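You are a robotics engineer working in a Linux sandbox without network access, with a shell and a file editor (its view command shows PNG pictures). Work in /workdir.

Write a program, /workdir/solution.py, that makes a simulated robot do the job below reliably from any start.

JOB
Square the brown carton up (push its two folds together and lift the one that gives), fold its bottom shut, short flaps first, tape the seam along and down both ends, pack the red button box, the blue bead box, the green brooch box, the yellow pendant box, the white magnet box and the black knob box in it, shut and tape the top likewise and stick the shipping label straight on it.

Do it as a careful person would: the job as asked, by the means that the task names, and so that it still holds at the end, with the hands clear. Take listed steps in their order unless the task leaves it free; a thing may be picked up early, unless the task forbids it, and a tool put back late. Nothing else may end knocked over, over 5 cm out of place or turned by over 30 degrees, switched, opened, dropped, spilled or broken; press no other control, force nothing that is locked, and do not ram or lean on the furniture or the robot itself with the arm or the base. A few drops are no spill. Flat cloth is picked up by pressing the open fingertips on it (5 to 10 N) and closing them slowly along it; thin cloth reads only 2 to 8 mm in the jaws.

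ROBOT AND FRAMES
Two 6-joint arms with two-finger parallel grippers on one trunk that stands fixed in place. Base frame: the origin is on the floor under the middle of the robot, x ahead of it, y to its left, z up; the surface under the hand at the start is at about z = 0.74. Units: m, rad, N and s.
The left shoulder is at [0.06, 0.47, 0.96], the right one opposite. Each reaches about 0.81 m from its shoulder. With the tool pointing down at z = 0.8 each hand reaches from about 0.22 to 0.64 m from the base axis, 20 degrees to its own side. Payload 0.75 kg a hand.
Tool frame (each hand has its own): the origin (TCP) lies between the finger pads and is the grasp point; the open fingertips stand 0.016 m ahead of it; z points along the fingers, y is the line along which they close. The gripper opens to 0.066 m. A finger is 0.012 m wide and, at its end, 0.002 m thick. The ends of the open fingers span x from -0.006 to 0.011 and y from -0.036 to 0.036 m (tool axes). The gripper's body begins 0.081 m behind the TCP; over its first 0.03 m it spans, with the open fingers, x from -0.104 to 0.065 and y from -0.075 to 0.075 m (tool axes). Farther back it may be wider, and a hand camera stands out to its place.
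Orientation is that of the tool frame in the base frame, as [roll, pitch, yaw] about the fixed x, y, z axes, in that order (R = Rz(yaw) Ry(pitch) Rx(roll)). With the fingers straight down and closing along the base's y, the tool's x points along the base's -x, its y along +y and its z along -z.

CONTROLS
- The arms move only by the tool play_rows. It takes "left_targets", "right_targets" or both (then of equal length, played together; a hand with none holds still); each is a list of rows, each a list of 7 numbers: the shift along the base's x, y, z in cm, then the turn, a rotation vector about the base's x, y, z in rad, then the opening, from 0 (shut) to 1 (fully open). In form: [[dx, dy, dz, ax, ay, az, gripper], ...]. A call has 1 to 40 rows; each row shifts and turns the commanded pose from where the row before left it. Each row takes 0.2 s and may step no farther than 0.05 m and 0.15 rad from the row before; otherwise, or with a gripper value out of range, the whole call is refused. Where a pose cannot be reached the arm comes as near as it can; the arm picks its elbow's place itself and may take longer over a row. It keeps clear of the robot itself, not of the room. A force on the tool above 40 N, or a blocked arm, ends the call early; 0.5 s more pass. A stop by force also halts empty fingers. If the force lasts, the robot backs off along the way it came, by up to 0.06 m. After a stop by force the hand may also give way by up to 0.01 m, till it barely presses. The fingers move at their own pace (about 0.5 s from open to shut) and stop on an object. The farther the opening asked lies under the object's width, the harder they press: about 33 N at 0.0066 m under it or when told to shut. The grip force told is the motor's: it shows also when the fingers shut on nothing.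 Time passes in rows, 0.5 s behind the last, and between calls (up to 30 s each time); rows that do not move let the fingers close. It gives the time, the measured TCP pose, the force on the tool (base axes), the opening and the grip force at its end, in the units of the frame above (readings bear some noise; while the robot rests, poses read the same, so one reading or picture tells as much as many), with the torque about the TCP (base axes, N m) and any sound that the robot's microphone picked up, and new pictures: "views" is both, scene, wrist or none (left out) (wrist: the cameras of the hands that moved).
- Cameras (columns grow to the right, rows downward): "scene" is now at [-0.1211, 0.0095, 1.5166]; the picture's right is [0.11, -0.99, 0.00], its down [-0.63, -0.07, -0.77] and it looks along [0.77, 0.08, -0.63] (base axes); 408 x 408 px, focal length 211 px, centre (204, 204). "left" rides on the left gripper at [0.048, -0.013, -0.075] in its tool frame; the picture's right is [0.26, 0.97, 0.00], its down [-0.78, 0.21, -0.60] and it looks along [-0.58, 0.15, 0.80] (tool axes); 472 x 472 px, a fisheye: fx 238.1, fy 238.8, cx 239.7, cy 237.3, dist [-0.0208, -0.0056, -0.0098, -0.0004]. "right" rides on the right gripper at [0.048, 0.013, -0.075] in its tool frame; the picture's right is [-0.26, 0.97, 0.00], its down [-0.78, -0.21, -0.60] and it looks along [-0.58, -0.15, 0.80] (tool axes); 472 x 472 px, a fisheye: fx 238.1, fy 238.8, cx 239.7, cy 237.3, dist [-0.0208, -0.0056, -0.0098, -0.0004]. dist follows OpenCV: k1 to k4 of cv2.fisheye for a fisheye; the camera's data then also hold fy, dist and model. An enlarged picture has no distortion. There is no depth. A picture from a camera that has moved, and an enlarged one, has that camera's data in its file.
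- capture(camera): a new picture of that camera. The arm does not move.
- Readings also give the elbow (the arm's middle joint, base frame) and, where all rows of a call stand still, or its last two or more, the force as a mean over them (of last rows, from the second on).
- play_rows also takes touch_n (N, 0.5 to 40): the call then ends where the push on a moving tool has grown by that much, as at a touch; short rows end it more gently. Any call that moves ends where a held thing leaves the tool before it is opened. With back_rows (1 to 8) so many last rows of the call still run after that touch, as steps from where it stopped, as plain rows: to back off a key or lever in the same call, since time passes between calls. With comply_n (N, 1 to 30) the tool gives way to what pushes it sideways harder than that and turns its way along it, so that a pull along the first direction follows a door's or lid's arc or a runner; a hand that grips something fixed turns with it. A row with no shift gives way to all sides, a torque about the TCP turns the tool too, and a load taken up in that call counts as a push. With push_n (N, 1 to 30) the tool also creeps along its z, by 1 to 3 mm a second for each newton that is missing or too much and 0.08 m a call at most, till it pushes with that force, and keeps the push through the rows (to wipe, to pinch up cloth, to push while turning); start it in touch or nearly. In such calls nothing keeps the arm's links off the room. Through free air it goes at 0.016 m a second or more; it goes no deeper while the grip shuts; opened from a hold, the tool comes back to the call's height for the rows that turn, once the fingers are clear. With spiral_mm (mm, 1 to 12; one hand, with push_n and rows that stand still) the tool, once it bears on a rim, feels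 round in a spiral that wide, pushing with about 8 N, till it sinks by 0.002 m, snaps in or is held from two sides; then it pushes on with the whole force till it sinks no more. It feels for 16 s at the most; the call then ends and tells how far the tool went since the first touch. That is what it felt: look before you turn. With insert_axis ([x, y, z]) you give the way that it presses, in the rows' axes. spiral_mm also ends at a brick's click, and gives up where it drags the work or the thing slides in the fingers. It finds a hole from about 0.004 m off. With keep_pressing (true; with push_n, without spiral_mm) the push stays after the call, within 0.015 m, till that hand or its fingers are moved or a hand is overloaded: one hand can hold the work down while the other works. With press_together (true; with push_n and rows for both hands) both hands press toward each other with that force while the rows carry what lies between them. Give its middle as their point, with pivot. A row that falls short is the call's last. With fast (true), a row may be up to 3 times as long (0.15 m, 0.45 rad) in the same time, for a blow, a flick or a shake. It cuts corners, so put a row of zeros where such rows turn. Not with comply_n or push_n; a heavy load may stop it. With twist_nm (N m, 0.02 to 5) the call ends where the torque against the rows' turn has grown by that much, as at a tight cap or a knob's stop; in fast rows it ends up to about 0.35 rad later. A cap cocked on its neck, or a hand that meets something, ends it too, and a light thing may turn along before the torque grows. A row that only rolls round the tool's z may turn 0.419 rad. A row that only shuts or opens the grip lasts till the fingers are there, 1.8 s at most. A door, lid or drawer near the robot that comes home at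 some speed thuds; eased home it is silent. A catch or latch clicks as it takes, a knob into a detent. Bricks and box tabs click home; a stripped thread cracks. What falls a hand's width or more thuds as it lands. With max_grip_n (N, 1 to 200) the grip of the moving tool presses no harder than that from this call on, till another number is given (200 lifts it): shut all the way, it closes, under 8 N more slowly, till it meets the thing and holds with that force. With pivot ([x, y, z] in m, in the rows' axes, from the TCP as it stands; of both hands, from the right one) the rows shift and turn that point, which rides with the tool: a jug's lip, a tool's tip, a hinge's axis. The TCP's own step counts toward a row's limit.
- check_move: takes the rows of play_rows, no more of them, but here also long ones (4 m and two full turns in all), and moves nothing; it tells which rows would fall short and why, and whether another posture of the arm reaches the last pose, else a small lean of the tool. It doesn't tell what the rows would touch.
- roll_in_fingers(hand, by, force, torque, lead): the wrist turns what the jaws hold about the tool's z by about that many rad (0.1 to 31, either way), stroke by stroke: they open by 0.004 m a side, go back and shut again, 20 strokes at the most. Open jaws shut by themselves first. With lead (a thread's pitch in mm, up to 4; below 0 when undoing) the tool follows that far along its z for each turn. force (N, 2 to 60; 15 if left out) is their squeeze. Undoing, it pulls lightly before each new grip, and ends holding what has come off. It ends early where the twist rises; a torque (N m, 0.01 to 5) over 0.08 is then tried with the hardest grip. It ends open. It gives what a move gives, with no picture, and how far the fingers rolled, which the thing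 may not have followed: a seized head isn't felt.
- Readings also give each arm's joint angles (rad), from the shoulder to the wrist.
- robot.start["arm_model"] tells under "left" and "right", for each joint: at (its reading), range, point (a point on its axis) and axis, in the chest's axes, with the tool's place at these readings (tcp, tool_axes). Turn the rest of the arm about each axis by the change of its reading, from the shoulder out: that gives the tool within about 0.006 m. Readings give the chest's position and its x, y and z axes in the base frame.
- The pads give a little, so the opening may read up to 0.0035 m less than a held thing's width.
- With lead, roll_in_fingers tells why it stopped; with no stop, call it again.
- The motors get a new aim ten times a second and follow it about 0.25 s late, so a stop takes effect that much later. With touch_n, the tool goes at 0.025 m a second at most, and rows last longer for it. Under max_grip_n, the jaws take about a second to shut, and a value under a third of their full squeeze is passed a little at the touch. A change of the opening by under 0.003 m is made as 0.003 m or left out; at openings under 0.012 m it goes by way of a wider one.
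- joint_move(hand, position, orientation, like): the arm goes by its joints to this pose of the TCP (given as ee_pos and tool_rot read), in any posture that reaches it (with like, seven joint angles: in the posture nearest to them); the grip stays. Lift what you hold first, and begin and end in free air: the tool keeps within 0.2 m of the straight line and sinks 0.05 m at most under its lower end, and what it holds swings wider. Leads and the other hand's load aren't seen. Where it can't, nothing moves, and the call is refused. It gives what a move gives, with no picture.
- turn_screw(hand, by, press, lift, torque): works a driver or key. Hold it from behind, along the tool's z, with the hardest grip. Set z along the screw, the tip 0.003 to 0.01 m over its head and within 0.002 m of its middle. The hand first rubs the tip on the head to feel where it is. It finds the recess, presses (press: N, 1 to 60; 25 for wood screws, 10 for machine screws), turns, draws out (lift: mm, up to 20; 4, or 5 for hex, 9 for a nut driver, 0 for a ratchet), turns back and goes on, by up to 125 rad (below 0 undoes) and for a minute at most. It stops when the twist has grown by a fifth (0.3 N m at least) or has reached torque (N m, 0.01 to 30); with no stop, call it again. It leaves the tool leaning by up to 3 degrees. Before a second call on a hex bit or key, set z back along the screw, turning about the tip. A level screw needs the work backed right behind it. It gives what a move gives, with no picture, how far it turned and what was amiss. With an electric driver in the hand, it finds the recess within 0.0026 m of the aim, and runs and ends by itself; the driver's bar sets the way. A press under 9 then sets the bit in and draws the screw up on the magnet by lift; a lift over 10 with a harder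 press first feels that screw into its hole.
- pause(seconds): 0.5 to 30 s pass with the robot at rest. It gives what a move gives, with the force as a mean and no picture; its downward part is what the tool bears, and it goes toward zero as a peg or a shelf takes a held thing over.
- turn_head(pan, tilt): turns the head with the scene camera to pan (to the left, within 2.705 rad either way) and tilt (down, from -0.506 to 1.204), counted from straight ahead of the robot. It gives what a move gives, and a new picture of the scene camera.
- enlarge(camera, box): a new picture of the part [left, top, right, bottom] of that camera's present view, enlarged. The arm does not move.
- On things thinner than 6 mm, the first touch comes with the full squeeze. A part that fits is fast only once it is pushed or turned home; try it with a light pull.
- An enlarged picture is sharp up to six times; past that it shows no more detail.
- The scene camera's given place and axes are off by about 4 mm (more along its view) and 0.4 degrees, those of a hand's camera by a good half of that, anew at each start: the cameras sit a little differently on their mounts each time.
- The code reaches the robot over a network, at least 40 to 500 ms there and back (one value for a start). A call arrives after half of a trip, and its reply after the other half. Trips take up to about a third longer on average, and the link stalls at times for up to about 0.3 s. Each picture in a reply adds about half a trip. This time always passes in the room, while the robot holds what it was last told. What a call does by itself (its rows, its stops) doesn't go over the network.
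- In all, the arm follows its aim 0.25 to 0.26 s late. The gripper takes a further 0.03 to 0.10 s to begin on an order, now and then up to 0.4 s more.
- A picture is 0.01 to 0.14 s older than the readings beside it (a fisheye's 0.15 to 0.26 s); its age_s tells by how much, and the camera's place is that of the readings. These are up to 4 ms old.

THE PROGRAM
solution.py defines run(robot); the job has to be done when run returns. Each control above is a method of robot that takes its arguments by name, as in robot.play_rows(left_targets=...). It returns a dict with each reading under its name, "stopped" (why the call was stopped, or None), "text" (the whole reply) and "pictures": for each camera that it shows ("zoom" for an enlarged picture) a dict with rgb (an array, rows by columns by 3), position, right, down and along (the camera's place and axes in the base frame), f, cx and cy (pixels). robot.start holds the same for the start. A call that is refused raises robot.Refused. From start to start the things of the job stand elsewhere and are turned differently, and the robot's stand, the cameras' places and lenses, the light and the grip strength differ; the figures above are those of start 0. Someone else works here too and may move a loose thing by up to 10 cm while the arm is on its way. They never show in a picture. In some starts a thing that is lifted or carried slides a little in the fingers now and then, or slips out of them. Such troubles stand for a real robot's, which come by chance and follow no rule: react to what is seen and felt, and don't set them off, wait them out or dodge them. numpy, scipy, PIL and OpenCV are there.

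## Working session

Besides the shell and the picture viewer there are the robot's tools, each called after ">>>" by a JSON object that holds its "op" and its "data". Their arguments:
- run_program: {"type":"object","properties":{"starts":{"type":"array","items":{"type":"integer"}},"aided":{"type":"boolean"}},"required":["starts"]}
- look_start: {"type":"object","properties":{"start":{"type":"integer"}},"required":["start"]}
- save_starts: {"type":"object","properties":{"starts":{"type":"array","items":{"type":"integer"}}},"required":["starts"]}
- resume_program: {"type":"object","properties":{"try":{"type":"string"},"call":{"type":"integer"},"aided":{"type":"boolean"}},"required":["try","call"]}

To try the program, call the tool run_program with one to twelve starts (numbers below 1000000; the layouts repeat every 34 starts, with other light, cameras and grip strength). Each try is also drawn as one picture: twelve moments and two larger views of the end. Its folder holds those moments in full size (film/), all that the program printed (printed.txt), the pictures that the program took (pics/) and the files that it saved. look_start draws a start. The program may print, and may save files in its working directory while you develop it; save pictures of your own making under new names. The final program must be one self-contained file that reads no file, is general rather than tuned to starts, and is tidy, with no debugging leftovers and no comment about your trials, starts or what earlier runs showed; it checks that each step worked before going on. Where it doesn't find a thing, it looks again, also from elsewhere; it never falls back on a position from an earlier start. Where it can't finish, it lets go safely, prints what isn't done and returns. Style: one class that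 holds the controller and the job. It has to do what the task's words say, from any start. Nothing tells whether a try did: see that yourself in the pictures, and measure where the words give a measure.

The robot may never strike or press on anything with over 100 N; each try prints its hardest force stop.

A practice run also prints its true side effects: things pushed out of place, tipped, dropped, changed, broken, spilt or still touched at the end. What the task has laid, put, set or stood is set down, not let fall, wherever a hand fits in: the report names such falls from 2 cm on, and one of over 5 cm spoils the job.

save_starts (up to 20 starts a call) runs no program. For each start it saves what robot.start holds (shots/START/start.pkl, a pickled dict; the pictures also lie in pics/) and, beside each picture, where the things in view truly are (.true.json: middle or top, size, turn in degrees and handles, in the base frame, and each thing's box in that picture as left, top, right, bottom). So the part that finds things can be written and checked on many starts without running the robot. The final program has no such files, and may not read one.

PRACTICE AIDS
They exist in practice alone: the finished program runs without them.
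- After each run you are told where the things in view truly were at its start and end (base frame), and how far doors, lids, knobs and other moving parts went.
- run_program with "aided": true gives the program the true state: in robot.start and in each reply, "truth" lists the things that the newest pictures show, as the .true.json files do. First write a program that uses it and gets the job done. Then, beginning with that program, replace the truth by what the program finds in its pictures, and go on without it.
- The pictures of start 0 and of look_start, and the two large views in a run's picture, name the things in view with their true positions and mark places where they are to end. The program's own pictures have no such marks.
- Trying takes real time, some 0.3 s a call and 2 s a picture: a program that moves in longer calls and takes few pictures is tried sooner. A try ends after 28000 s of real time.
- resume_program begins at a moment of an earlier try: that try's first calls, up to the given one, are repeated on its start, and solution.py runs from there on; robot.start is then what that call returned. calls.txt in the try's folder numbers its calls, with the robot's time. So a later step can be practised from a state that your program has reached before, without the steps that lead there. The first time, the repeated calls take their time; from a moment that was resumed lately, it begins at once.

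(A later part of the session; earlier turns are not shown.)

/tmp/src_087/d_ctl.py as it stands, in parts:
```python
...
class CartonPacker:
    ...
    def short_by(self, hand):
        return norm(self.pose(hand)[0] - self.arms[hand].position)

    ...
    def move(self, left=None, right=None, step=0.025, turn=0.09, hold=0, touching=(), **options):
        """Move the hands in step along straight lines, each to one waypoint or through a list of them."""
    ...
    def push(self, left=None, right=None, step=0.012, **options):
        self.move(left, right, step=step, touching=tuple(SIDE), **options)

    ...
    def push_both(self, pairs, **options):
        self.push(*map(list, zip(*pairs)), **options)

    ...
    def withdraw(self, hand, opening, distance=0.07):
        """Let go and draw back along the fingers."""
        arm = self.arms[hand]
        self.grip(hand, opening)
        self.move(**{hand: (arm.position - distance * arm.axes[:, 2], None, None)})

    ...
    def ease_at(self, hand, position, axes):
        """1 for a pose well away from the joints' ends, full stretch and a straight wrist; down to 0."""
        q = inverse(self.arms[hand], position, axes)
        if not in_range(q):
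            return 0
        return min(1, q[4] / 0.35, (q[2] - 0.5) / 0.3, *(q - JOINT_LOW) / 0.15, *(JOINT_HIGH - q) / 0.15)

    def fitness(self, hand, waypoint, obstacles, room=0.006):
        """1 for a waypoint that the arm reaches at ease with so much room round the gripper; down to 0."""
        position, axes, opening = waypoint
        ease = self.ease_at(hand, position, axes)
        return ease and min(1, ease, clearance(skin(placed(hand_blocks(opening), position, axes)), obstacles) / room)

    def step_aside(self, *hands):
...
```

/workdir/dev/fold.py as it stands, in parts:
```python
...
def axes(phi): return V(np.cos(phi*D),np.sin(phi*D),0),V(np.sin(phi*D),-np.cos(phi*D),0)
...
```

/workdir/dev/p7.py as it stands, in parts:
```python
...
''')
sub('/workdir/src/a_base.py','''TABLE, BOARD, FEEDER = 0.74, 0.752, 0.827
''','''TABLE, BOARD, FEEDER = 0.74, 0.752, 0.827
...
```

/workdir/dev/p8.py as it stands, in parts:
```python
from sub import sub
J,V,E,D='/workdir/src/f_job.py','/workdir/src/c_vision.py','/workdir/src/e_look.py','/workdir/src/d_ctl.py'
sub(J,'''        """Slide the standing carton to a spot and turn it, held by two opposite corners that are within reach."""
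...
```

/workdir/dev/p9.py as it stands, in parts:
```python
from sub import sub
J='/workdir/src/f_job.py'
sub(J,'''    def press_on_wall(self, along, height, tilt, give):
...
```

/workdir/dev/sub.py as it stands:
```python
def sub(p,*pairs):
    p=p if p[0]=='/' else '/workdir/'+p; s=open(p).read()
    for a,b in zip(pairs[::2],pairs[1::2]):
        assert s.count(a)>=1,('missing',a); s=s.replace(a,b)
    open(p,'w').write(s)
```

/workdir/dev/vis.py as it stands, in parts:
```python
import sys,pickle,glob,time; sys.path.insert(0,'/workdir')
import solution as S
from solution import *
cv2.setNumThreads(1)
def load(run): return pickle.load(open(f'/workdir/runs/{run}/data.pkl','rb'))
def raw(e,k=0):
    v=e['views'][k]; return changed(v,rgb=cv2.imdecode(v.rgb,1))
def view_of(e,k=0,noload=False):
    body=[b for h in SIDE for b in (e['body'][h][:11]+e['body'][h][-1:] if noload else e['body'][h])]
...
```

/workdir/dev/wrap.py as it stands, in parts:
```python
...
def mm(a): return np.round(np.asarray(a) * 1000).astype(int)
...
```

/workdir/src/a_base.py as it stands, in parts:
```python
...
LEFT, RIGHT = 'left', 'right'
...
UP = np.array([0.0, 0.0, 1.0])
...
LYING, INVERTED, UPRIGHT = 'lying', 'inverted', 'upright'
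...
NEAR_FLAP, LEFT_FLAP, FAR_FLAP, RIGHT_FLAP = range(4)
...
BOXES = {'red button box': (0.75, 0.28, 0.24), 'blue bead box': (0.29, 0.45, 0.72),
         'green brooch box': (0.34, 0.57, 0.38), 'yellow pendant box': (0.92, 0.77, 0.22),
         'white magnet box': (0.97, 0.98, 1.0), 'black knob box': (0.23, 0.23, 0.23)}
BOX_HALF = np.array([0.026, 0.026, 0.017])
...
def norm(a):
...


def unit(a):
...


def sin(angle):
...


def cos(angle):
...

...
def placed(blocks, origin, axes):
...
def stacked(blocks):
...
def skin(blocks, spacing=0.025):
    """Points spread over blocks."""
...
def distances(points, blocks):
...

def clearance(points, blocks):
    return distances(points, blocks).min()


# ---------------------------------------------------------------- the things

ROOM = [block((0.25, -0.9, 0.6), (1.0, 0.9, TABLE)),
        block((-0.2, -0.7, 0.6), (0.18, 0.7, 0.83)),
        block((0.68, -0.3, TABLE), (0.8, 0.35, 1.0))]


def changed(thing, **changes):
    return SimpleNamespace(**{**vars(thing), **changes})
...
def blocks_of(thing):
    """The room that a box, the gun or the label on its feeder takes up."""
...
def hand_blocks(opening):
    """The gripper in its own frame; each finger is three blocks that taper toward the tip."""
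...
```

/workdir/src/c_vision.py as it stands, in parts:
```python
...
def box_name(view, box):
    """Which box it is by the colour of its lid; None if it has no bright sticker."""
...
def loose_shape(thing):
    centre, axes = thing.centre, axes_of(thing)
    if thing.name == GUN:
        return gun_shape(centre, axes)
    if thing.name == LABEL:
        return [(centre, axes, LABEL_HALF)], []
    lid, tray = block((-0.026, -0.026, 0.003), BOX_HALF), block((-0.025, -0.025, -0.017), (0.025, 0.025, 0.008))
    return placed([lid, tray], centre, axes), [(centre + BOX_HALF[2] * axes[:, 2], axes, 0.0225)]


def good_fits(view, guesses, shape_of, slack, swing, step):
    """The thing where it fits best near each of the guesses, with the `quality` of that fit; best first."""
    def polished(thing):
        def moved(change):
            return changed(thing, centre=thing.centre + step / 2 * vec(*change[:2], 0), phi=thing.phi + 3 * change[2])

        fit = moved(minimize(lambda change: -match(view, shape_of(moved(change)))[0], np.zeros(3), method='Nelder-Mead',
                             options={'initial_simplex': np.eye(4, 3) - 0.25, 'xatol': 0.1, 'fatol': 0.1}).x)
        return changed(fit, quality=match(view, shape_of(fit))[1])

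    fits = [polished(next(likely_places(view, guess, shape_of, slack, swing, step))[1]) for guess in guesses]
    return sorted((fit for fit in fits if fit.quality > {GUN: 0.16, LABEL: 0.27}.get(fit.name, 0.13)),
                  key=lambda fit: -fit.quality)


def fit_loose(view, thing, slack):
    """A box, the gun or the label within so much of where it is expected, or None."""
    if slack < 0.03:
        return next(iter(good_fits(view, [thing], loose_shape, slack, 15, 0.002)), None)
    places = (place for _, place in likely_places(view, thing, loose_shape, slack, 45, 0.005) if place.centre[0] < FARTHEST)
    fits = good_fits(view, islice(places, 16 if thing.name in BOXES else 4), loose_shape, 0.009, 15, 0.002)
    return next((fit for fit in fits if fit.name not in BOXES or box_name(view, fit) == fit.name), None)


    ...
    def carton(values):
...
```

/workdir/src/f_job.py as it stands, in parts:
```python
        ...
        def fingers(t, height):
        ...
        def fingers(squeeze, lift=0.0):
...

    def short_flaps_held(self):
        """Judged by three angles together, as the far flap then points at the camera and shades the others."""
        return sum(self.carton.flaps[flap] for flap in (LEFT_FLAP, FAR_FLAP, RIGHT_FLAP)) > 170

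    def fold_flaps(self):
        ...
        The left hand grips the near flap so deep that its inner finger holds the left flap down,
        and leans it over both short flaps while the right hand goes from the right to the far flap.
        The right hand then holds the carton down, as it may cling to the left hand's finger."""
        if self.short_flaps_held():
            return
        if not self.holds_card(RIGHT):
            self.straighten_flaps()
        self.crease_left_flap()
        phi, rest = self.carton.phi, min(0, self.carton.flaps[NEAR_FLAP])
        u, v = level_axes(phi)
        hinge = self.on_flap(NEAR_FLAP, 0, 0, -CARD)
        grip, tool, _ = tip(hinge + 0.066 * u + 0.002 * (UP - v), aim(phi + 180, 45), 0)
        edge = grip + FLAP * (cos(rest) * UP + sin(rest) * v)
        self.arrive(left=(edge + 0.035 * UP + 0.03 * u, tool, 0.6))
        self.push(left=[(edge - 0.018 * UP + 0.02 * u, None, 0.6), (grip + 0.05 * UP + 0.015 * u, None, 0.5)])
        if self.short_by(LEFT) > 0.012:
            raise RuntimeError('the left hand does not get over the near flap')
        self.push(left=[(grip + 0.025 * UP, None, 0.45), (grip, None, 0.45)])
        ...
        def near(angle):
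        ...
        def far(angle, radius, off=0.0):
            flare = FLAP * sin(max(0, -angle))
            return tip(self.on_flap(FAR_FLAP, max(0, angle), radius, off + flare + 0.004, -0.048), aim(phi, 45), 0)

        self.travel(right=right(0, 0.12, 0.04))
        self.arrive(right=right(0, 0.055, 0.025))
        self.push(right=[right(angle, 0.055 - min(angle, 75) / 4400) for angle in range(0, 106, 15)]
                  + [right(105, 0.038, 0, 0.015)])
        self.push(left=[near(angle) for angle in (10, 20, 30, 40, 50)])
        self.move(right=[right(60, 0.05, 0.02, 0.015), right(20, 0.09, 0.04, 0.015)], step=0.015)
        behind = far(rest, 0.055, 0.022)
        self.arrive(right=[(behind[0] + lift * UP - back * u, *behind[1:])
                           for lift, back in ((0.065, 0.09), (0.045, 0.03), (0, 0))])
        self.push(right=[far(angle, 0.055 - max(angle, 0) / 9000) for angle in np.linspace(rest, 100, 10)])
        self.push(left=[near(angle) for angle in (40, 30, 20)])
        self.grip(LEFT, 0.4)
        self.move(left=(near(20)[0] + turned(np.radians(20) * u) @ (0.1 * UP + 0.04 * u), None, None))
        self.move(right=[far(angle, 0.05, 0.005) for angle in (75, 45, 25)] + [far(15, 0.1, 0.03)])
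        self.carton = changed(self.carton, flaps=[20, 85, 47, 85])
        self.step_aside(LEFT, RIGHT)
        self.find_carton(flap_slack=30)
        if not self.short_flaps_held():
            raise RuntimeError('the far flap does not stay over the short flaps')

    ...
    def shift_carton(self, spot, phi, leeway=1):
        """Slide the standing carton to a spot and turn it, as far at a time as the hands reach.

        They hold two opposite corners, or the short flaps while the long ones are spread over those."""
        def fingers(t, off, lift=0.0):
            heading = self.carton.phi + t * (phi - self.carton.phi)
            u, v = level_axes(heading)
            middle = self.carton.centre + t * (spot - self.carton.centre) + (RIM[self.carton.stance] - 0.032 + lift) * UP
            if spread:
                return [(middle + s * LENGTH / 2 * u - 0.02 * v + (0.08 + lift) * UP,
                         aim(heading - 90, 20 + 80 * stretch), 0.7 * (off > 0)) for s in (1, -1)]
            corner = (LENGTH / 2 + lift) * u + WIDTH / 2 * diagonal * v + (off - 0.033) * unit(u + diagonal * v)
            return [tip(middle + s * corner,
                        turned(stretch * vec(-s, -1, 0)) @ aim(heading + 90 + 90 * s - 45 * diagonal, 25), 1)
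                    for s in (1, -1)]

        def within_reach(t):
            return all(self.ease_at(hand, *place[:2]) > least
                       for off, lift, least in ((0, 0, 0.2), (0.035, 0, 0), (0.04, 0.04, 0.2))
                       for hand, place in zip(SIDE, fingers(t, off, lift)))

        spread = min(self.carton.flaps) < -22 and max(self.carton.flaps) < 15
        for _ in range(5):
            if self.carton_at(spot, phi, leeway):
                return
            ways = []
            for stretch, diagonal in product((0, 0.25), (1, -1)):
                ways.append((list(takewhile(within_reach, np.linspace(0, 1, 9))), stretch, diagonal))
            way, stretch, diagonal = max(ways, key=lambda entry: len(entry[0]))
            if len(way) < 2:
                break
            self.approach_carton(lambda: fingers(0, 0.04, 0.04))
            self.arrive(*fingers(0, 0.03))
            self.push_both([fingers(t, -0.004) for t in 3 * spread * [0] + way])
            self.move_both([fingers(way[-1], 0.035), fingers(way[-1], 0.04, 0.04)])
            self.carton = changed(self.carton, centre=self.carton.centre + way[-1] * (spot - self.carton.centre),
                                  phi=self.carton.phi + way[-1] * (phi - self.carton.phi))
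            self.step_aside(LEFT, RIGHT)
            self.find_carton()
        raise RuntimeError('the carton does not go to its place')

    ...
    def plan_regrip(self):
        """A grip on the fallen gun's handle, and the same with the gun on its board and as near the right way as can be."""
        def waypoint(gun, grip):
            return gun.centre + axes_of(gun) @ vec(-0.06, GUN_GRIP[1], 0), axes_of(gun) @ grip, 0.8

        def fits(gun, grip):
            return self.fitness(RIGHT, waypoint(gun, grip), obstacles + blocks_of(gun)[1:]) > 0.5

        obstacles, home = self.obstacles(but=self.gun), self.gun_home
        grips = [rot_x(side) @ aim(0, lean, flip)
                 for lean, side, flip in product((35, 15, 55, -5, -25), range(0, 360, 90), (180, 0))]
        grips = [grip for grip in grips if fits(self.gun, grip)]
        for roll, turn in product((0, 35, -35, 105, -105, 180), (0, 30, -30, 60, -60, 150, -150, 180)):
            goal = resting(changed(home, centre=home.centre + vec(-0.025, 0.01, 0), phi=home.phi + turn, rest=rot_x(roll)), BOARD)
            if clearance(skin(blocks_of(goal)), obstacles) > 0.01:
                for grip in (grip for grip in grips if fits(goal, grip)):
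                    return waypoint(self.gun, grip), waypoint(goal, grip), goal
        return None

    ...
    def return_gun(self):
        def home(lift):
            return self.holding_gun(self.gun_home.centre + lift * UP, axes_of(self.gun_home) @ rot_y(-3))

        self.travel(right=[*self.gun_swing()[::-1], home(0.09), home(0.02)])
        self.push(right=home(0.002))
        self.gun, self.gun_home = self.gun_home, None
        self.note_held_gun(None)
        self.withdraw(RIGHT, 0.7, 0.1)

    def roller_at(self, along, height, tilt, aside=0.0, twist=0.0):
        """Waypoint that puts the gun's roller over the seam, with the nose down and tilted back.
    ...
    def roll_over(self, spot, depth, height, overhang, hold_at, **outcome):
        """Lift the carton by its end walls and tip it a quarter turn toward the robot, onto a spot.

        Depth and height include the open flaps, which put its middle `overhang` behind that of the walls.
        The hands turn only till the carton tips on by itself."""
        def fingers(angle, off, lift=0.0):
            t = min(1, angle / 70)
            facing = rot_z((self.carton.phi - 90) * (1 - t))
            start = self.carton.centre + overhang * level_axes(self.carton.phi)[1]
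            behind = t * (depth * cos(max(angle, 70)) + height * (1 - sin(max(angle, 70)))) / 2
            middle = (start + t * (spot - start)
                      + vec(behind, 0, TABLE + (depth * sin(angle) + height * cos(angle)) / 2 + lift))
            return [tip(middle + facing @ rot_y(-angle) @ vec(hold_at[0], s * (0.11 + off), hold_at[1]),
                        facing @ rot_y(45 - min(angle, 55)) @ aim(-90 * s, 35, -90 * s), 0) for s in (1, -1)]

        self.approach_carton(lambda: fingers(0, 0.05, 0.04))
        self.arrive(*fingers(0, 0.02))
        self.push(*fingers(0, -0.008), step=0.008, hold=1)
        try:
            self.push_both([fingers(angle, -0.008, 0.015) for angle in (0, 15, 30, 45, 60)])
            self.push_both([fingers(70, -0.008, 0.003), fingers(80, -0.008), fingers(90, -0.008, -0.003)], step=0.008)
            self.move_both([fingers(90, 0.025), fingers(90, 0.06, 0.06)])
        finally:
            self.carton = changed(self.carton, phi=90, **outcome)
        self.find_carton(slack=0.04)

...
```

```bash
cd /workdir; cp -r src /tmp/src_090; cat dev/sub.py; cat > dev/p10.py <<'EOF'
from sub import sub
sub('/workdir/src/c_vision.py',
'''    return placed([lid, tray], centre, axes), [(centre + BOX_HALF[2] * axes[:, 2], axes, 0.0225)]
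''','''    sticker_shows = min(BOXES[thing.name]) < 0.9
    return placed([lid, tray], centre, axes), sticker_shows * [(centre + BOX_HALF[2] * axes[:, 2], axes, 0.0225)]
''',
'''    return next((fit for fit in fits if fit.name not in BOXES or box_name(view, fit) == fit.name), None)
''','''    fits = [fit for i, fit in enumerate(fits) if all(norm(fit.centre - better.centre) > 0.045 for better in fits[:i])]
    return next((fit for fit in fits if fit.name not in BOXES or box_name(view, fit) == fit.name), None)
''')
sub('/workdir/src/d_ctl.py',
'''        ease = self.ease_at(hand, position, axes)
        return ease and min(1, ease, clearance(skin(placed(hand_blocks(opening), position, axes)), obstacles) / room)
''','''        ease = self.ease_at(hand, position, axes)
        return ease and np.clip(gap_between(placed(hand_blocks(opening), position, axes), obstacles) / room, 0, ease)
''')
sub('/workdir/src/a_base.py',
'''def clearance(points, blocks):
    return distances(points, blocks).min()
''','''def clearance(points, blocks):
    return distances(points, blocks).min()


def gap_between(blocks, others):
    """The least gap between a block and one of the others; of each pair it is the widest along a face or edge normal."""
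    first, second = (stacked(side) for side in zip(*product(blocks, others)))
    edges = np.concatenate([first[1], second[1]], 2).transpose(0, 2, 1)
    normals = np.concatenate([edges, unit(np.cross(edges[:, :3, None], edges[:, None, 3:]).reshape(-1, 9, 3))], 1)
    reach = np.abs(normals @ edges.transpose(0, 2, 1)) @ np.c_[first[2], second[2]][..., None]
    return (np.abs(normals @ (first[0] - second[0])[..., None]) - reach).max(1).min()
''')
sub('/workdir/src/f_job.py',
'''    def short_flaps_held(self):
        """Judged by three angles together, as the far flap then points at the camera and shades the others."""
        return sum(self.carton.flaps[flap] for flap in (LEFT_FLAP, FAR_FLAP, RIGHT_FLAP)) > 170
''','''    def short_flaps_held(self, felt_down=False):
        """Judged by three angles together, as the far flap then points at the camera and shades the others."""
        _, left, far, right = self.carton.flaps
        return left + far + right > 170 and (felt_down or far > 36)
''',
'''        phi, rest = self.carton.phi, min(0, self.carton.flaps[NEAR_FLAP])
''','''        phi, rest = self.carton.phi, min(15, self.carton.flaps[NEAR_FLAP])
''',
'''for angle in (10, 20, 30, 40, 50)])''','''for angle in range(10, 61, 10)])''',
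'''        behind = far(rest, 0.055, 0.022)''','''        behind = far(min(rest, 0), 0.055, 0.022)''',
'''for angle in np.linspace(rest, 100, 10)])
        self.push(left=[near(angle) for angle in (40, 30, 20)])''','''for angle in np.linspace(min(rest, 0), 100, 10)])
        felt_down = self.short_by(RIGHT) < 0.021
        self.push(left=[near(angle) for angle in (50, 40, 30, 20)])''',
'''        if not self.short_flaps_held():
            raise''','''        if not self.short_flaps_held(felt_down):
            raise''',
'''They hold two opposite corners, or the short flaps while the long ones are spread over those."""''',
'''They hold two opposite corners, or the short flaps while the top is open."""''',
'''            if spread:
''','''            if top_open:
''',
'''        spread = min(self.carton.flaps) < -22 and max(self.carton.flaps) < 15
''','''        top_open = self.carton.stance == UPRIGHT and max(self.carton.flaps) < 15
''',
'''3 * spread * [0]''','''3 * top_open * [0]''',
'''        self.withdraw(RIGHT, 0.7, 0.1)

    def roller_at''','''        self.withdraw(RIGHT, 0.7, 0.045)
        self.move(right=(self.arms[RIGHT].position + 0.06 * UP, None, None))

    def roller_at''',
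'''            t = min(1, angle / 70)
''','''            t = min(1, angle / 50)
''',
'''(depth * cos(max(angle, 70)) + height * (1 - sin(max(angle, 70))))''','''(depth * cos(max(angle, 50)) + height * (1 - sin(max(angle, 50))))''',
'''for angle in (0, 15, 30, 45, 60)])
            self.push_both([fingers(70, -0.008, 0.003), fingers(80, -0.008), fingers(90, -0.008, -0.003)], step=0.008)''',
'''for angle in (0, 15, 30, 45, 55)])
            self.push_both([fingers(angle, -0.008, (75 - angle) / 5000) for angle in (60, 70, 80, 90)], step=0.008)''')
EOF
cd dev && python3 p10.py && cd .. && ./mk.sh "LAST=99" && cat dev/mock2.py | head -70
```

```text
def sub(p,*pairs):
    p=p if p[0]=='/' else '/workdir/'+p; s=open(p).read()
    for a,b in zip(pairs[::2],pairs[1::2]):
        assert s.count(a)>=1,('missing',a); s=s.replace(a,b)
    open(p,'w').write(s)
"""dry run: python3 dev/mock2.py START...  (perfect tracking; warns of near collisions, singular wrists, long reach)"""
import sys,os,io,contextlib,pickle,json,numpy as np
from scipy.spatial.transform import Rotation as Rot
os.makedirs(f'/tmp/mock{os.getpid()}',exist_ok=True); os.chdir(f'/tmp/mock{os.getpid()}')
sys.path.insert(0,'/workdir'); import solution as S
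from solution import *
class Robot:
    class Refused(Exception): pass
    def __init__(s,start):
        st=pickle.load(open(f'/workdir/shots/{start}/start.pkl','rb')); s.pics=st['pictures']
        s.truth=[t for c in ('scene','left','right') for t in json.load(open(f'/workdir/shots/{start}/pics/000_{c}.true.json'))['things']]
        s.q={h:np.array(st[h+'_joint angles'])[[0,1,3,4,5,6]] for h in SIDE}; s.w={h:.066 for h in SIDE}; s.t=0; s.n=0; s.pic=0
        s.arm={h:SimpleNamespace(side=k,shoulder=vec(.06,.47*k,.96)) for h,k in SIDE.items()}; s.start=s.reply()
        t=[t for t in s.truth if 'inside' in t['name']][0]; u,v=level_axes(t['yaw']+180)
        s.start['carton']=SimpleNamespace(stance=LYING,centre=vec(*t['top'][:2],0)+.042*v-.075*u,phi=t['yaw']+180,theta=2,flaps=[0]*4)
    def reply(s):
        s.n+=1; r={'stopped':None,'text':'heard: rip','time_s':s.t,'truth':s.truth,'pictures':{**s.pics,'zoom':s.pics['scene']}}
        for h in SIDE:
            p,R=forward(s.arm[h],s.q[h]); r.update({h+'_ee_pos':p,h+'_tool_rot':Rot.from_matrix(R).as_euler('xyz'),h+'_ft_force':np.zeros(3),h+'_grip_width':s.w[h],h+'_grasp_force':0.,h+'_joint angles':np.insert(s.q[h],2,0)})
        return r
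    def __getattr__(s,n):
        s.pic+=n in('enlarge','capture'); return lambda **k: s.reply()
W={}
def warn(kind,tag,val,start):
    k=(tag,kind); W.setdefault(k,{}); W[k][start]=min(val,W[k].get(start,9))
S.fit_loose=lambda *a:None; S.TRIES=1
class Mocked(Dev):
    def find_carton(s,slack=0,theta_slack=0,flap_slack=0,**e): s.carton=changed(s.carton,**e); R.pic+=1
    def seek_carton(s,*g): s.carton=R.start['carton']
    def find(s,t,*a,**k):
        s.scene_view(t.centre,.2); n='red tape gun' if t.name==GUN else t.name
        if n in s.T: f=s.true_thing(n,90 if n in BOXES else 180)
        else: f=s.true_thing(LABEL,180); f.centre=f.centre+rot_z(f.phi)@vec(.004,.146,-.046)
        vars(t).update(vars(f)); return t
    def find_held_gun(s):
        s.sagged = not getattr(s, 'sagged', 0) and 'settle' in caller(); s.note_held_gun(changed(s.held_gun, axes=rot_y(-47 if s.sagged else -GUN_LEAN[s.carton.stance]) @ np.diag([1., -1, -1])))
    def tape_is_on(s): return True
    def free_hands(s): pass
    def label_on_top(s): s.step_aside(LEFT,RIGHT); return SimpleNamespace(centre=s.on_top(0,-.026,0),phi=s.carton.phi)
    def calibrate(s):
        S.adjust_errors=lambda *a:(np.zeros(36),np.full(16,99)); super().calibrate()
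    def play(s,paths,touching=(),**k):
        tag=S.caller(); n=max(map(len,paths.values())); things=s.obstacles(); nc=len(things)
        c=s.carton; things=sum(map(blocks_of,s.things()),ROOM)
        for i in range(n):
            for h,p in paths.items():
                q,g=p[i]; step=np.abs(q-R.q[h]).max(); R.q[h]=q; R.w[h]=g*.066 if g else .051 if 'box' in tag else .022 if 'gun' in tag or h==RIGHT and s.held_gun else .003 if 'pinch' in tag or R.w[h]==.003 else 0
                if q[4]<.25: warn('q5 '+h,tag,q[4],START)
                if step>.7: warn('-jstep '+h,tag,-step,START)
                m=np.minimum(q-JOINT_LOW,JOINT_HIGH-q)
                if m.min()<.08: warn(f'limit{m.argmin()} '+h,tag,m.min(),START)
                d=norm(linkage(s.arms[h],q)[3]-s.arms[h].shoulder)
                r=norm((linkage(s.arms[h],q)[3]-s.arms[h].shoulder)[:2])
                if s.arms[h].laden and r>.525: warn('-laden r',tag,-r,START)
                if d>.582: warn('-reach '+h,tag,-d,START)
            if i%2 and i<n-1: continue
            B={h:arm_blocks(s.arms[h],R.q[h],R.w[h]/.066,s.arms[h].load) for h in SIDE}
            g=clearance(skin(B[LEFT]),B[RIGHT])
            if g<.015: warn('arms',tag,g,START)
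            for h in paths:
                body=skin(B[h][:5]+B[h][-1:]); g=clearance(body,things)
                if g<.012: warn('things '+h,tag,g,START)
                if c and 'travel' in tag or 'aside' in tag or 'approach' in tag:
                    g=clearance(skin(B[h]),s.obstacles())
                    if g<.01: warn('travel '+h,tag,g,START)
        R.t+=.6+.2*n; CartonPacker.play(s,paths,touching,**k)
exec(os.environ.get('SET',''),vars(S))
S.Mocked=Mocked; S.CLASS='Mocked'
for START in sys.argv[1:]:
    R=Robot(START)
```

```bash
cd /workdir; (timeout 550 python3 dev/mock2.py 19 0 4 > /tmp/m.txt 2>&1 &) ; cd dev; cat > t7.py <<'EOF'
from vis import *
bad=0;qs=[];n=0
for f in sorted(glob.glob('/workdir/runs/090_*/data.pkl')+glob.glob('/workdir/runs/08[67]_*/data.pkl')):
    run=f.split('/')[-2]; d=load(run)
    for i,e in enumerate(d):
        if e['kind']=='white magnet box' and e['truth'] is not None:
            r=fit_loose(view_of(e),e['prior'],e['slack']); n+=1
            err=r and norm((r.centre-e['truth'].centre)[:2])
            if not r or err>.015: print(run,i,e['slack'],r and (mm(r.centre),r.quality),mm(e['truth'].centre),flush=True)
            else: qs.append((e['slack'],round(r.quality,2)))
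print(n,sorted(qs))
EOF
timeout 500 python3 t7.py | sed 's/np.float64//g'; cat /tmp/m.txt
```

```text
086_start47 65 0.02 None [325   1 778]
086_start47 66 0.13 None [325   1 778]
086_start47 67 0.3 None [325   1 778]
086_start47 68 0.2 (array([321, 220, 793]), (0.1400353306144946)) [325   1 778]
086_start47 71 0.02 None [325   1 778]
086_start47 72 0.13 None [325   1 778]
086_start47 73 0.3 None [325   1 778]
086_start47 74 0.2 (array([322, 219, 793]), (0.14700375772931215)) [325   1 778]
090_start102 54 0.02 None [519 475 769]
090_start108 49 0.02 (array([583, 257, 769]), (0.291868023901334)) [576 356 769]
090_start108 50 0.02 (array([582, 256, 769]), (0.2729775773772106)) [576 356 769]
53 [(0.02, (0.26)), (0.02, (0.3)), (0.02, (0.32)), (0.02, (0.32)), (0.02, (0.32)), (0.02, (0.33)), (0.02, (0.33)), (0.02, (0.33)), (0.02, (0.34)), (0.02, (0.34)), (0.02, (0.35)), (0.02, (0.35)), (0.02, (0.35)), (0.02, (0.35)), (0.02, (0.35)), (0.02, (0.37)), (0.13, (0.31)), (0.21, (0.23)), (0.21, (0.24)), (0.21, (0.25)), (0.21, (0.25)), (0.21, (0.25)), (0.21, (0.25)), (0.21, (0.26)), (0.21, (0.26)), (0.21, (0.26)), (0.21, (0.26)), (0.21, (0.27)), (0.21, (0.27)), (0.21, (0.27)), (0.21, (0.27)), (0.21, (0.27)), (0.21, (0.27)), (0.21, (0.27)), (0.21, (0.27)), (0.21, (0.27)), (0.21, (0.28)), (0.21, (0.28)), (0.21, (0.29)), (0.21, (0.29)), (0.21, (0.29)), (0.3, (0.25))]
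19 721 s 381 calls 82 pics; 0 720 s 381 calls 82 pics; 4 706 s 376 calls 80 pics; 
park:976/wait_at -reach right 19:-0.596 4:-0.592 0:-0.589 (3)
slide_flat:1162/approach_carton -reach right 19:-0.583 (1)
settle_gun:1534/push arms 19:0.000 0:0.000 4:0.000 (3)
settle_gun:1535/move arms 19:0.000 0:0.000 4:0.000 (3)
lay_tape:1625/roll q5 right 19:0.125 4:0.143 0:0.148 (3)
lay_tape:1626/move q5 right 19:0.180 4:0.192 0:0.204 (3)
hold_top:1592/push arms 19:0.012 0:0.012 4:0.012 (3)
press_on_wall:1576/roll arms 4:0.007 19:0.007 0:0.007 (3)
lay_tape:1634/roll arms 4:0.007 19:0.007 0:0.007 (3)
lay_tape:1636/roll arms 4:0.007 0:0.007 19:0.007 (3)
grip_gun:1466/arrive things right 19:0.011 4:0.011 0:0.011 (3)
grip_gun:1467/grip things right 19:0.011 4:0.011 0:0.011 (3)
lay_tape:1632/arrive -laden r 0:-0.541 19:-0.525 (2)
lay_tape:1636/roll things right 0:0.008 19:0.008 4:0.008 (3)
lay_tape:1637/move things right 0:0.011 19:0.011 4:0.011 (3)
return_gun:1556/withdraw things right 19:0.006 0:0.006 4:0.006 (3)
lay_tape:1626/move -laden r 0:-0.527 (1)
press_on_wall:1576/roll -laden r 0:-0.539 (1)
lay_tape:1634/roll -laden r 0:-0.535 (1)
lay_tape:1636/roll -laden r 0:-0.535 (1)
lay_tape:1637/move -laden r 0:-0.535 (1)
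shift_carton:1411/arrive -reach left 4:-0.586 (1)
shift_carton:1412/push_both -reach left 4:-0.584 (1)
hold_top:1590/travel -reach left 4:-0.588 (1)
lay_label:1884/withdraw things right 4:0.010 (1)
lay_label:1885/move things right 4:0.010 (1)
```

```bash
cd /workdir; grep -h "LOOK .* box" runs/090*/log.txt runs/087*/log.txt | grep -v white | grep -o " q0\.[0-9]*" | sort | uniq -c | head -5; cd dev; python3 - <<'EOF'
from sub import sub
sub('src/c_vision.py',".get(fit.name, 0.13)",".get(fit.name, 0.15)")
sub('src/f_job.py',"clearance(skin(blocks_of(goal)), obstacles)","gap_between(blocks_of(goal), obstacles)")
EOF
cd ..; ./mk.sh "LIMIT=7200"
```

```text
      1  q0.19
      3  q0.20
     24  q0.21
     25  q0.22
     18  q0.23
```

>>> {"op": "run_program", "data": {"starts": [110,47,136,137,139,141,143,145,148,152,153,155], "aided": true}}

```text
start 110: the program ran to its end; ended at 439 s after 221 calls; force stops 0; side effects: none; picture: runs/091_start110/film.png
truly, at the start (base frame, m): red button box middle [0.402, 0.35, 0.769], turned -89.0 degrees; brown carton inside top [0.449, 0.055, 0.818], turned -116.0 degrees; blue bead box middle [0.399, 0.256, 0.769], turned -96.0 degrees; green brooch box middle [0.492, 0.347, 0.769], turned -91.0 degrees; yellow pendant box middle [0.489, 0.253, 0.769], turned -89.0 degrees; white magnet box middle [0.581, 0.345, 0.769], turned -96.0 degrees; black knob box middle [0.579, 0.251, 0.769], turned -91.0 degrees; shipping label middle [0.5, -0.457, 0.827], turned -90.0 degrees; brown carton back bottom flap middle [0.343, -0.06, 0.751], turned to 0.0 degrees (shut 90.0, open 0.0); brown carton back wall middle [0.42, -0.098, 0.751], turned to 178.0 degrees (shut 90.0, open 0.0); brown carton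 front bottom flap middle [0.41, 0.075, 0.742], turned to 0.0 degrees (shut 90.0, open 0.0); brown carton back top flap middle [0.498, -0.136, 0.751], turned to 0.0 degrees (shut 90.0, open 0.0); brown carton left bottom flap middle [0.426, 0.1, 0.748], turned to 0.0 degrees (shut 90.0, open 0.0); brown carton left wall middle [0.5, 0.063, 0.748], turned to 2.0 degrees (shut 90.0, open 0.0); brown carton front top flap middle [0.564, -0.002, 0.742], turned to 0.0 degrees (shut 90.0, open 0.0); brown carton left top flap middle [0.574, 0.027, 0.748], turned to 0.0 degrees (shut 90.0, open 0.0)
truly, at the end (base frame, m): brown carton middle [0.466, -0.044, 0.864], turned -92.0 degrees; red button box middle [0.402, 0.35, 0.769], turned -89.0 degrees; blue bead box middle [0.399, 0.256, 0.769], turned -96.0 degrees; green brooch box middle [0.492, 0.347, 0.769], turned -91.0 degrees; yellow pendant box middle [0.489, 0.253, 0.769], turned -89.0 degrees; white magnet box middle [0.581, 0.345, 0.769], turned -96.0 degrees; black knob box middle [0.579, 0.251, 0.769], turned -91.0 degrees; shipping label middle [0.5, -0.457, 0.827], turned -90.0 degrees; brown carton right bottom flap middle [0.539, -0.116, 0.913], turned to 82.5 degrees (shut 90.0, open 0.0); brown carton front bottom flap middle [0.48, -0.045, 0.948], turned to 22.1 degrees (shut 90.0, open 0.0); brown carton right wall middle [0.538, -0.154, 0.864], turned to 89.9 degrees (shut 90.0, open 0.0); red tape gun middle [0.504, -0.31, 0.781], turned 0.0 degrees; order board middle [0.49, 0.3, 0.746], turned -92.0 degrees; brown carton right top flap middle [0.538, -0.154, 0.782], turned to 0.0 degrees (shut 90.0, open 0.0); brown carton back bottom flap middle [0.607, -0.05, 0.948], turned to 19.2 degrees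 (shut 90.0, open 0.0); brown carton left wall middle [0.547, 0.059, 0.864], turned to 89.9 degrees (shut 90.0, open 0.0)
truly, parts that move: brown carton back bottom flap turns from 90 (shut) to 0 (open) degrees: 0 at the start, -1.7 to 41.9 on the way, 19.2 at the end; brown carton back wall turns from 90 (shut) to 0 (open) degrees: 178 at the start, 45 to 178 on the way, 90.1 at the end; brown carton front bottom flap turns from 90 (shut) to 0 (open) degrees: 0 at the start, -1.5 to 51.4 on the way, 22.1 at the end; brown carton back top flap turns from 90 (shut) to 0 (open) degrees: 0 at the start, -2.1 to 0.7 on the way, 0.6 at the end; brown carton left bottom flap turns from 90 (shut) to 0 (open) degrees: 0 at the start, 0 to 109.5 on the way, 82.5 at the end; brown carton left wall turns from 90 (shut) to 0 (open) degrees: 2 at the start, 2 to 135 on the way, 89.9 at the end; brown carton front top flap turns from 90 (shut) to 0 (open) degrees: 0 at the start, -0.2 to 1.2 on the way, 1.2 at the end; brown carton left top flap turns from 90 (shut) to 0 (open) degrees: 0 at the start, 0 to 0 on the way, 0 at the end
t256 RETRY the far flap does not stay over the short flaps ['fold_flaps:1374']
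t368 RETRY the far flap does not stay over the short flaps ['fold_flaps:1374']
t385 RETRY the carton does not go to its place ['fold_flaps:1329', 'straighten_flaps:1838']
t412 RETRY the carton does not go to its place ['fold_flaps:1329', 'straighten_flaps:1838']
t439 FAILED 4 RuntimeError('the carton does not go to its place') ['fold_flaps:1329', 'straighten_flaps:1838', 'shift_carton:1418'] inv [543 -47] phi88 th90 f[22 76 19 82] tilt[1 1 1] age27

start 47: the program ran to its end; ended at 479 s after 227 calls; force stops 1, the hardest at 40 N; side effects: none; picture: runs/091_start47/film.png
truly, at the start (base frame, m): brown carton middle [0.387, 0.061, 0.742], turned -72.0 degrees; red button box middle [0.388, 0.477, 0.769], turned -176.0 degrees; brown carton inside top [0.347, 0.048, 0.818], turned -72.0 degrees; blue bead box middle [0.294, 0.475, 0.769], turned 177.0 degrees; green brooch box middle [0.389, 0.387, 0.769], turned -178.0 degrees; yellow pendant box middle [0.295, 0.385, 0.769], turned -176.0 degrees; white magnet box middle [0.391, 0.297, 0.769], turned 177.0 degrees; black knob box middle [0.297, 0.295, 0.769], turned -178.0 degrees; shipping label middle [0.396, -0.475, 0.827], turned -94.0 degrees; brown carton front bottom flap middle [0.305, 0.035, 0.742], turned to 0.0 degrees (shut 90.0, open 0.0); brown carton left bottom flap middle [0.299, 0.065, 0.748], turned to 0.0 degrees (shut 90.0, open 0.0); brown carton left wall middle [0.378, 0.09, 0.748], turned to 2.0 degrees (shut 90.0, open 0.0); brown carton back bottom flap middle [0.35, -0.108, 0.751], turned to 0.0 degrees (shut 90.0, open 0.0); brown carton back wall middle [0.432, -0.082, 0.751], turned to 178.0 degrees (shut 90.0, open 0.0); brown carton front top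 flap middle [0.469, 0.087, 0.742], turned to 0.0 degrees (shut 90.0, open 0.0); brown carton left top flap middle [0.457, 0.115, 0.748], turned to 0.0 degrees (shut 90.0, open 0.0)
truly, at the end (base frame, m): brown carton middle [0.488, -0.015, 0.864], turned 16.0 degrees; red button box middle [0.388, 0.477, 0.769], turned -176.0 degrees; brown carton inside top [0.467, 0.059, 0.906], turned 16.0 degrees; blue bead box middle [0.294, 0.475, 0.769], turned 177.0 degrees; green brooch box middle [0.389, 0.387, 0.769], turned -178.0 degrees; yellow pendant box middle [0.295, 0.385, 0.769], turned -176.0 degrees; white magnet box middle [0.391, 0.297, 0.769], turned 177.0 degrees; black knob box middle [0.297, 0.295, 0.769], turned -178.0 degrees; shipping label middle [0.396, -0.475, 0.827], turned -94.0 degrees; brown carton back bottom flap middle [0.446, 0.133, 0.95], turned to -0.1 degrees (shut 90.0, open 0.0); brown carton back wall middle [0.446, 0.133, 0.864], turned to 90.1 degrees (shut 90.0, open 0.0); red tape gun middle [0.409, -0.329, 0.781], turned -4.0 degrees; brown carton left bottom flap middle [0.4, 0.04, 0.915], turned to 79.3 degrees (shut 90.0, open 0.0); brown carton front bottom flap middle [0.485, -0.005, 0.949], turned to 14.8 degrees (shut 90.0, open 0.0); brown carton right bottom flap middle [0.533, 0.078, 0.916], turned to 78.9 degrees (shut 90.0, open 0.0); order board middle [0.342, 0.386, 0.746], turned -179.0 degrees
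truly, parts that move: brown carton front bottom flap turns from 90 (shut) to 0 (open) degrees: 0 at the start, -0.6 to 50.3 on the way, 14.8 at the end; brown carton left bottom flap turns from 90 (shut) to 0 (open) degrees: 0 at the start, 0 to 108.3 on the way, 79.3 at the end; brown carton left wall turns from 90 (shut) to 0 (open) degrees: 2 at the start, 2 to 135 on the way, 89.9 at the end; brown carton back bottom flap turns from 90 (shut) to 0 (open) degrees: 0 at the start, -6.5 to 15.7 on the way, -0.1 at the end; brown carton back wall turns from 90 (shut) to 0 (open) degrees: 178 at the start, 45 to 178 on the way, 90.1 at the end; brown carton front top flap turns from 90 (shut) to 0 (open) degrees: 0 at the start, -1.5 to 0.2 on the way, -1.5 at the end; brown carton left top flap turns from 90 (shut) to 0 (open) degrees: 0 at the start, -0.9 to 0 on the way, -0.8 at the end; brown carton back top flap turns from 90 (shut) to 0 (open) degrees: 0 at the start, -1.2 to 2.7 on the way, 2.7 at the end
t225 RETRY the left flap does not fold ['fold_flaps:1330', 'crease_left_flap:1313']
t374 STOP shut_end:1430/push_both stopped in row 12 (left hand): the force on the tool passed its limit at 40 N (the readings are from after the stop); the commanded pose is now the me
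t374 RETRY stopped in row 12 (left hand): the force on the tool passed its limit at 40 N (the reading ['shut_end:1430', 'push_both:880']
t389 RETRY the carton does not go to its place ['shut_end:1427', 'shift_carton:1418']
t418 RETRY the carton does not go to its place ['shut_end:1427', 'shift_carton:1418']
t447 RETRY the carton does not go to its place ['shut_end:1427', 'shift_carton:1418']
t479 FAILED 5 RuntimeError('the carton does not go to its place') ['shut_end:1427', 'shift_carton:1418'] inv [467  59] phi196 th90 f[15 79  0 79] tilt[1 1 1] age33

start 136: the program ran to its end; ended at 344 s after 160 calls; force stops 1, the hardest at 40 N; side effects: carton left top is still touched; carton back bottom is still touched; carton front top is still touched; picture: runs/091_start136/film.png
truly, at the start (base frame, m): red button box middle [0.393, 0.475, 0.769], turned -82.0 degrees; brown carton inside top [0.462, 0.195, 0.818], turned -105.0 degrees; blue bead box middle [0.402, 0.381, 0.769], turned -89.0 degrees; green brooch box middle [0.483, 0.483, 0.769], turned -84.0 degrees; yellow pendant box middle [0.491, 0.389, 0.769], turned -82.0 degrees; white magnet box middle [0.572, 0.491, 0.769], turned -89.0 degrees; black knob box middle [0.581, 0.398, 0.769], turned -84.0 degrees; shipping label middle [0.493, -0.32, 0.827], turned -87.0 degrees; brown carton back bottom flap middle [0.381, 0.062, 0.751], turned to 0.0 degrees (shut 90.0, open 0.0); brown carton back wall middle [0.464, 0.039, 0.751], turned to 178.0 degrees (shut 90.0, open 0.0); brown carton back top flap middle [0.547, 0.017, 0.751], turned to 0.0 degrees (shut 90.0, open 0.0); brown carton front bottom flap middle [0.419, 0.207, 0.742], turned to 0.0 degrees (shut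 90.0, open 0.0); brown carton left bottom flap middle [0.431, 0.235, 0.748], turned to 0.0 degrees (shut 90.0, open 0.0); red tape gun middle [0.49, -0.172, 0.781], turned 3.0 degrees; brown carton left wall middle [0.511, 0.213, 0.748], turned to 2.0 degrees (shut 90.0, open 0.0); brown carton front top flap middle [0.586, 0.162, 0.742], turned to 0.0 degrees (shut 90.0, open 0.0)
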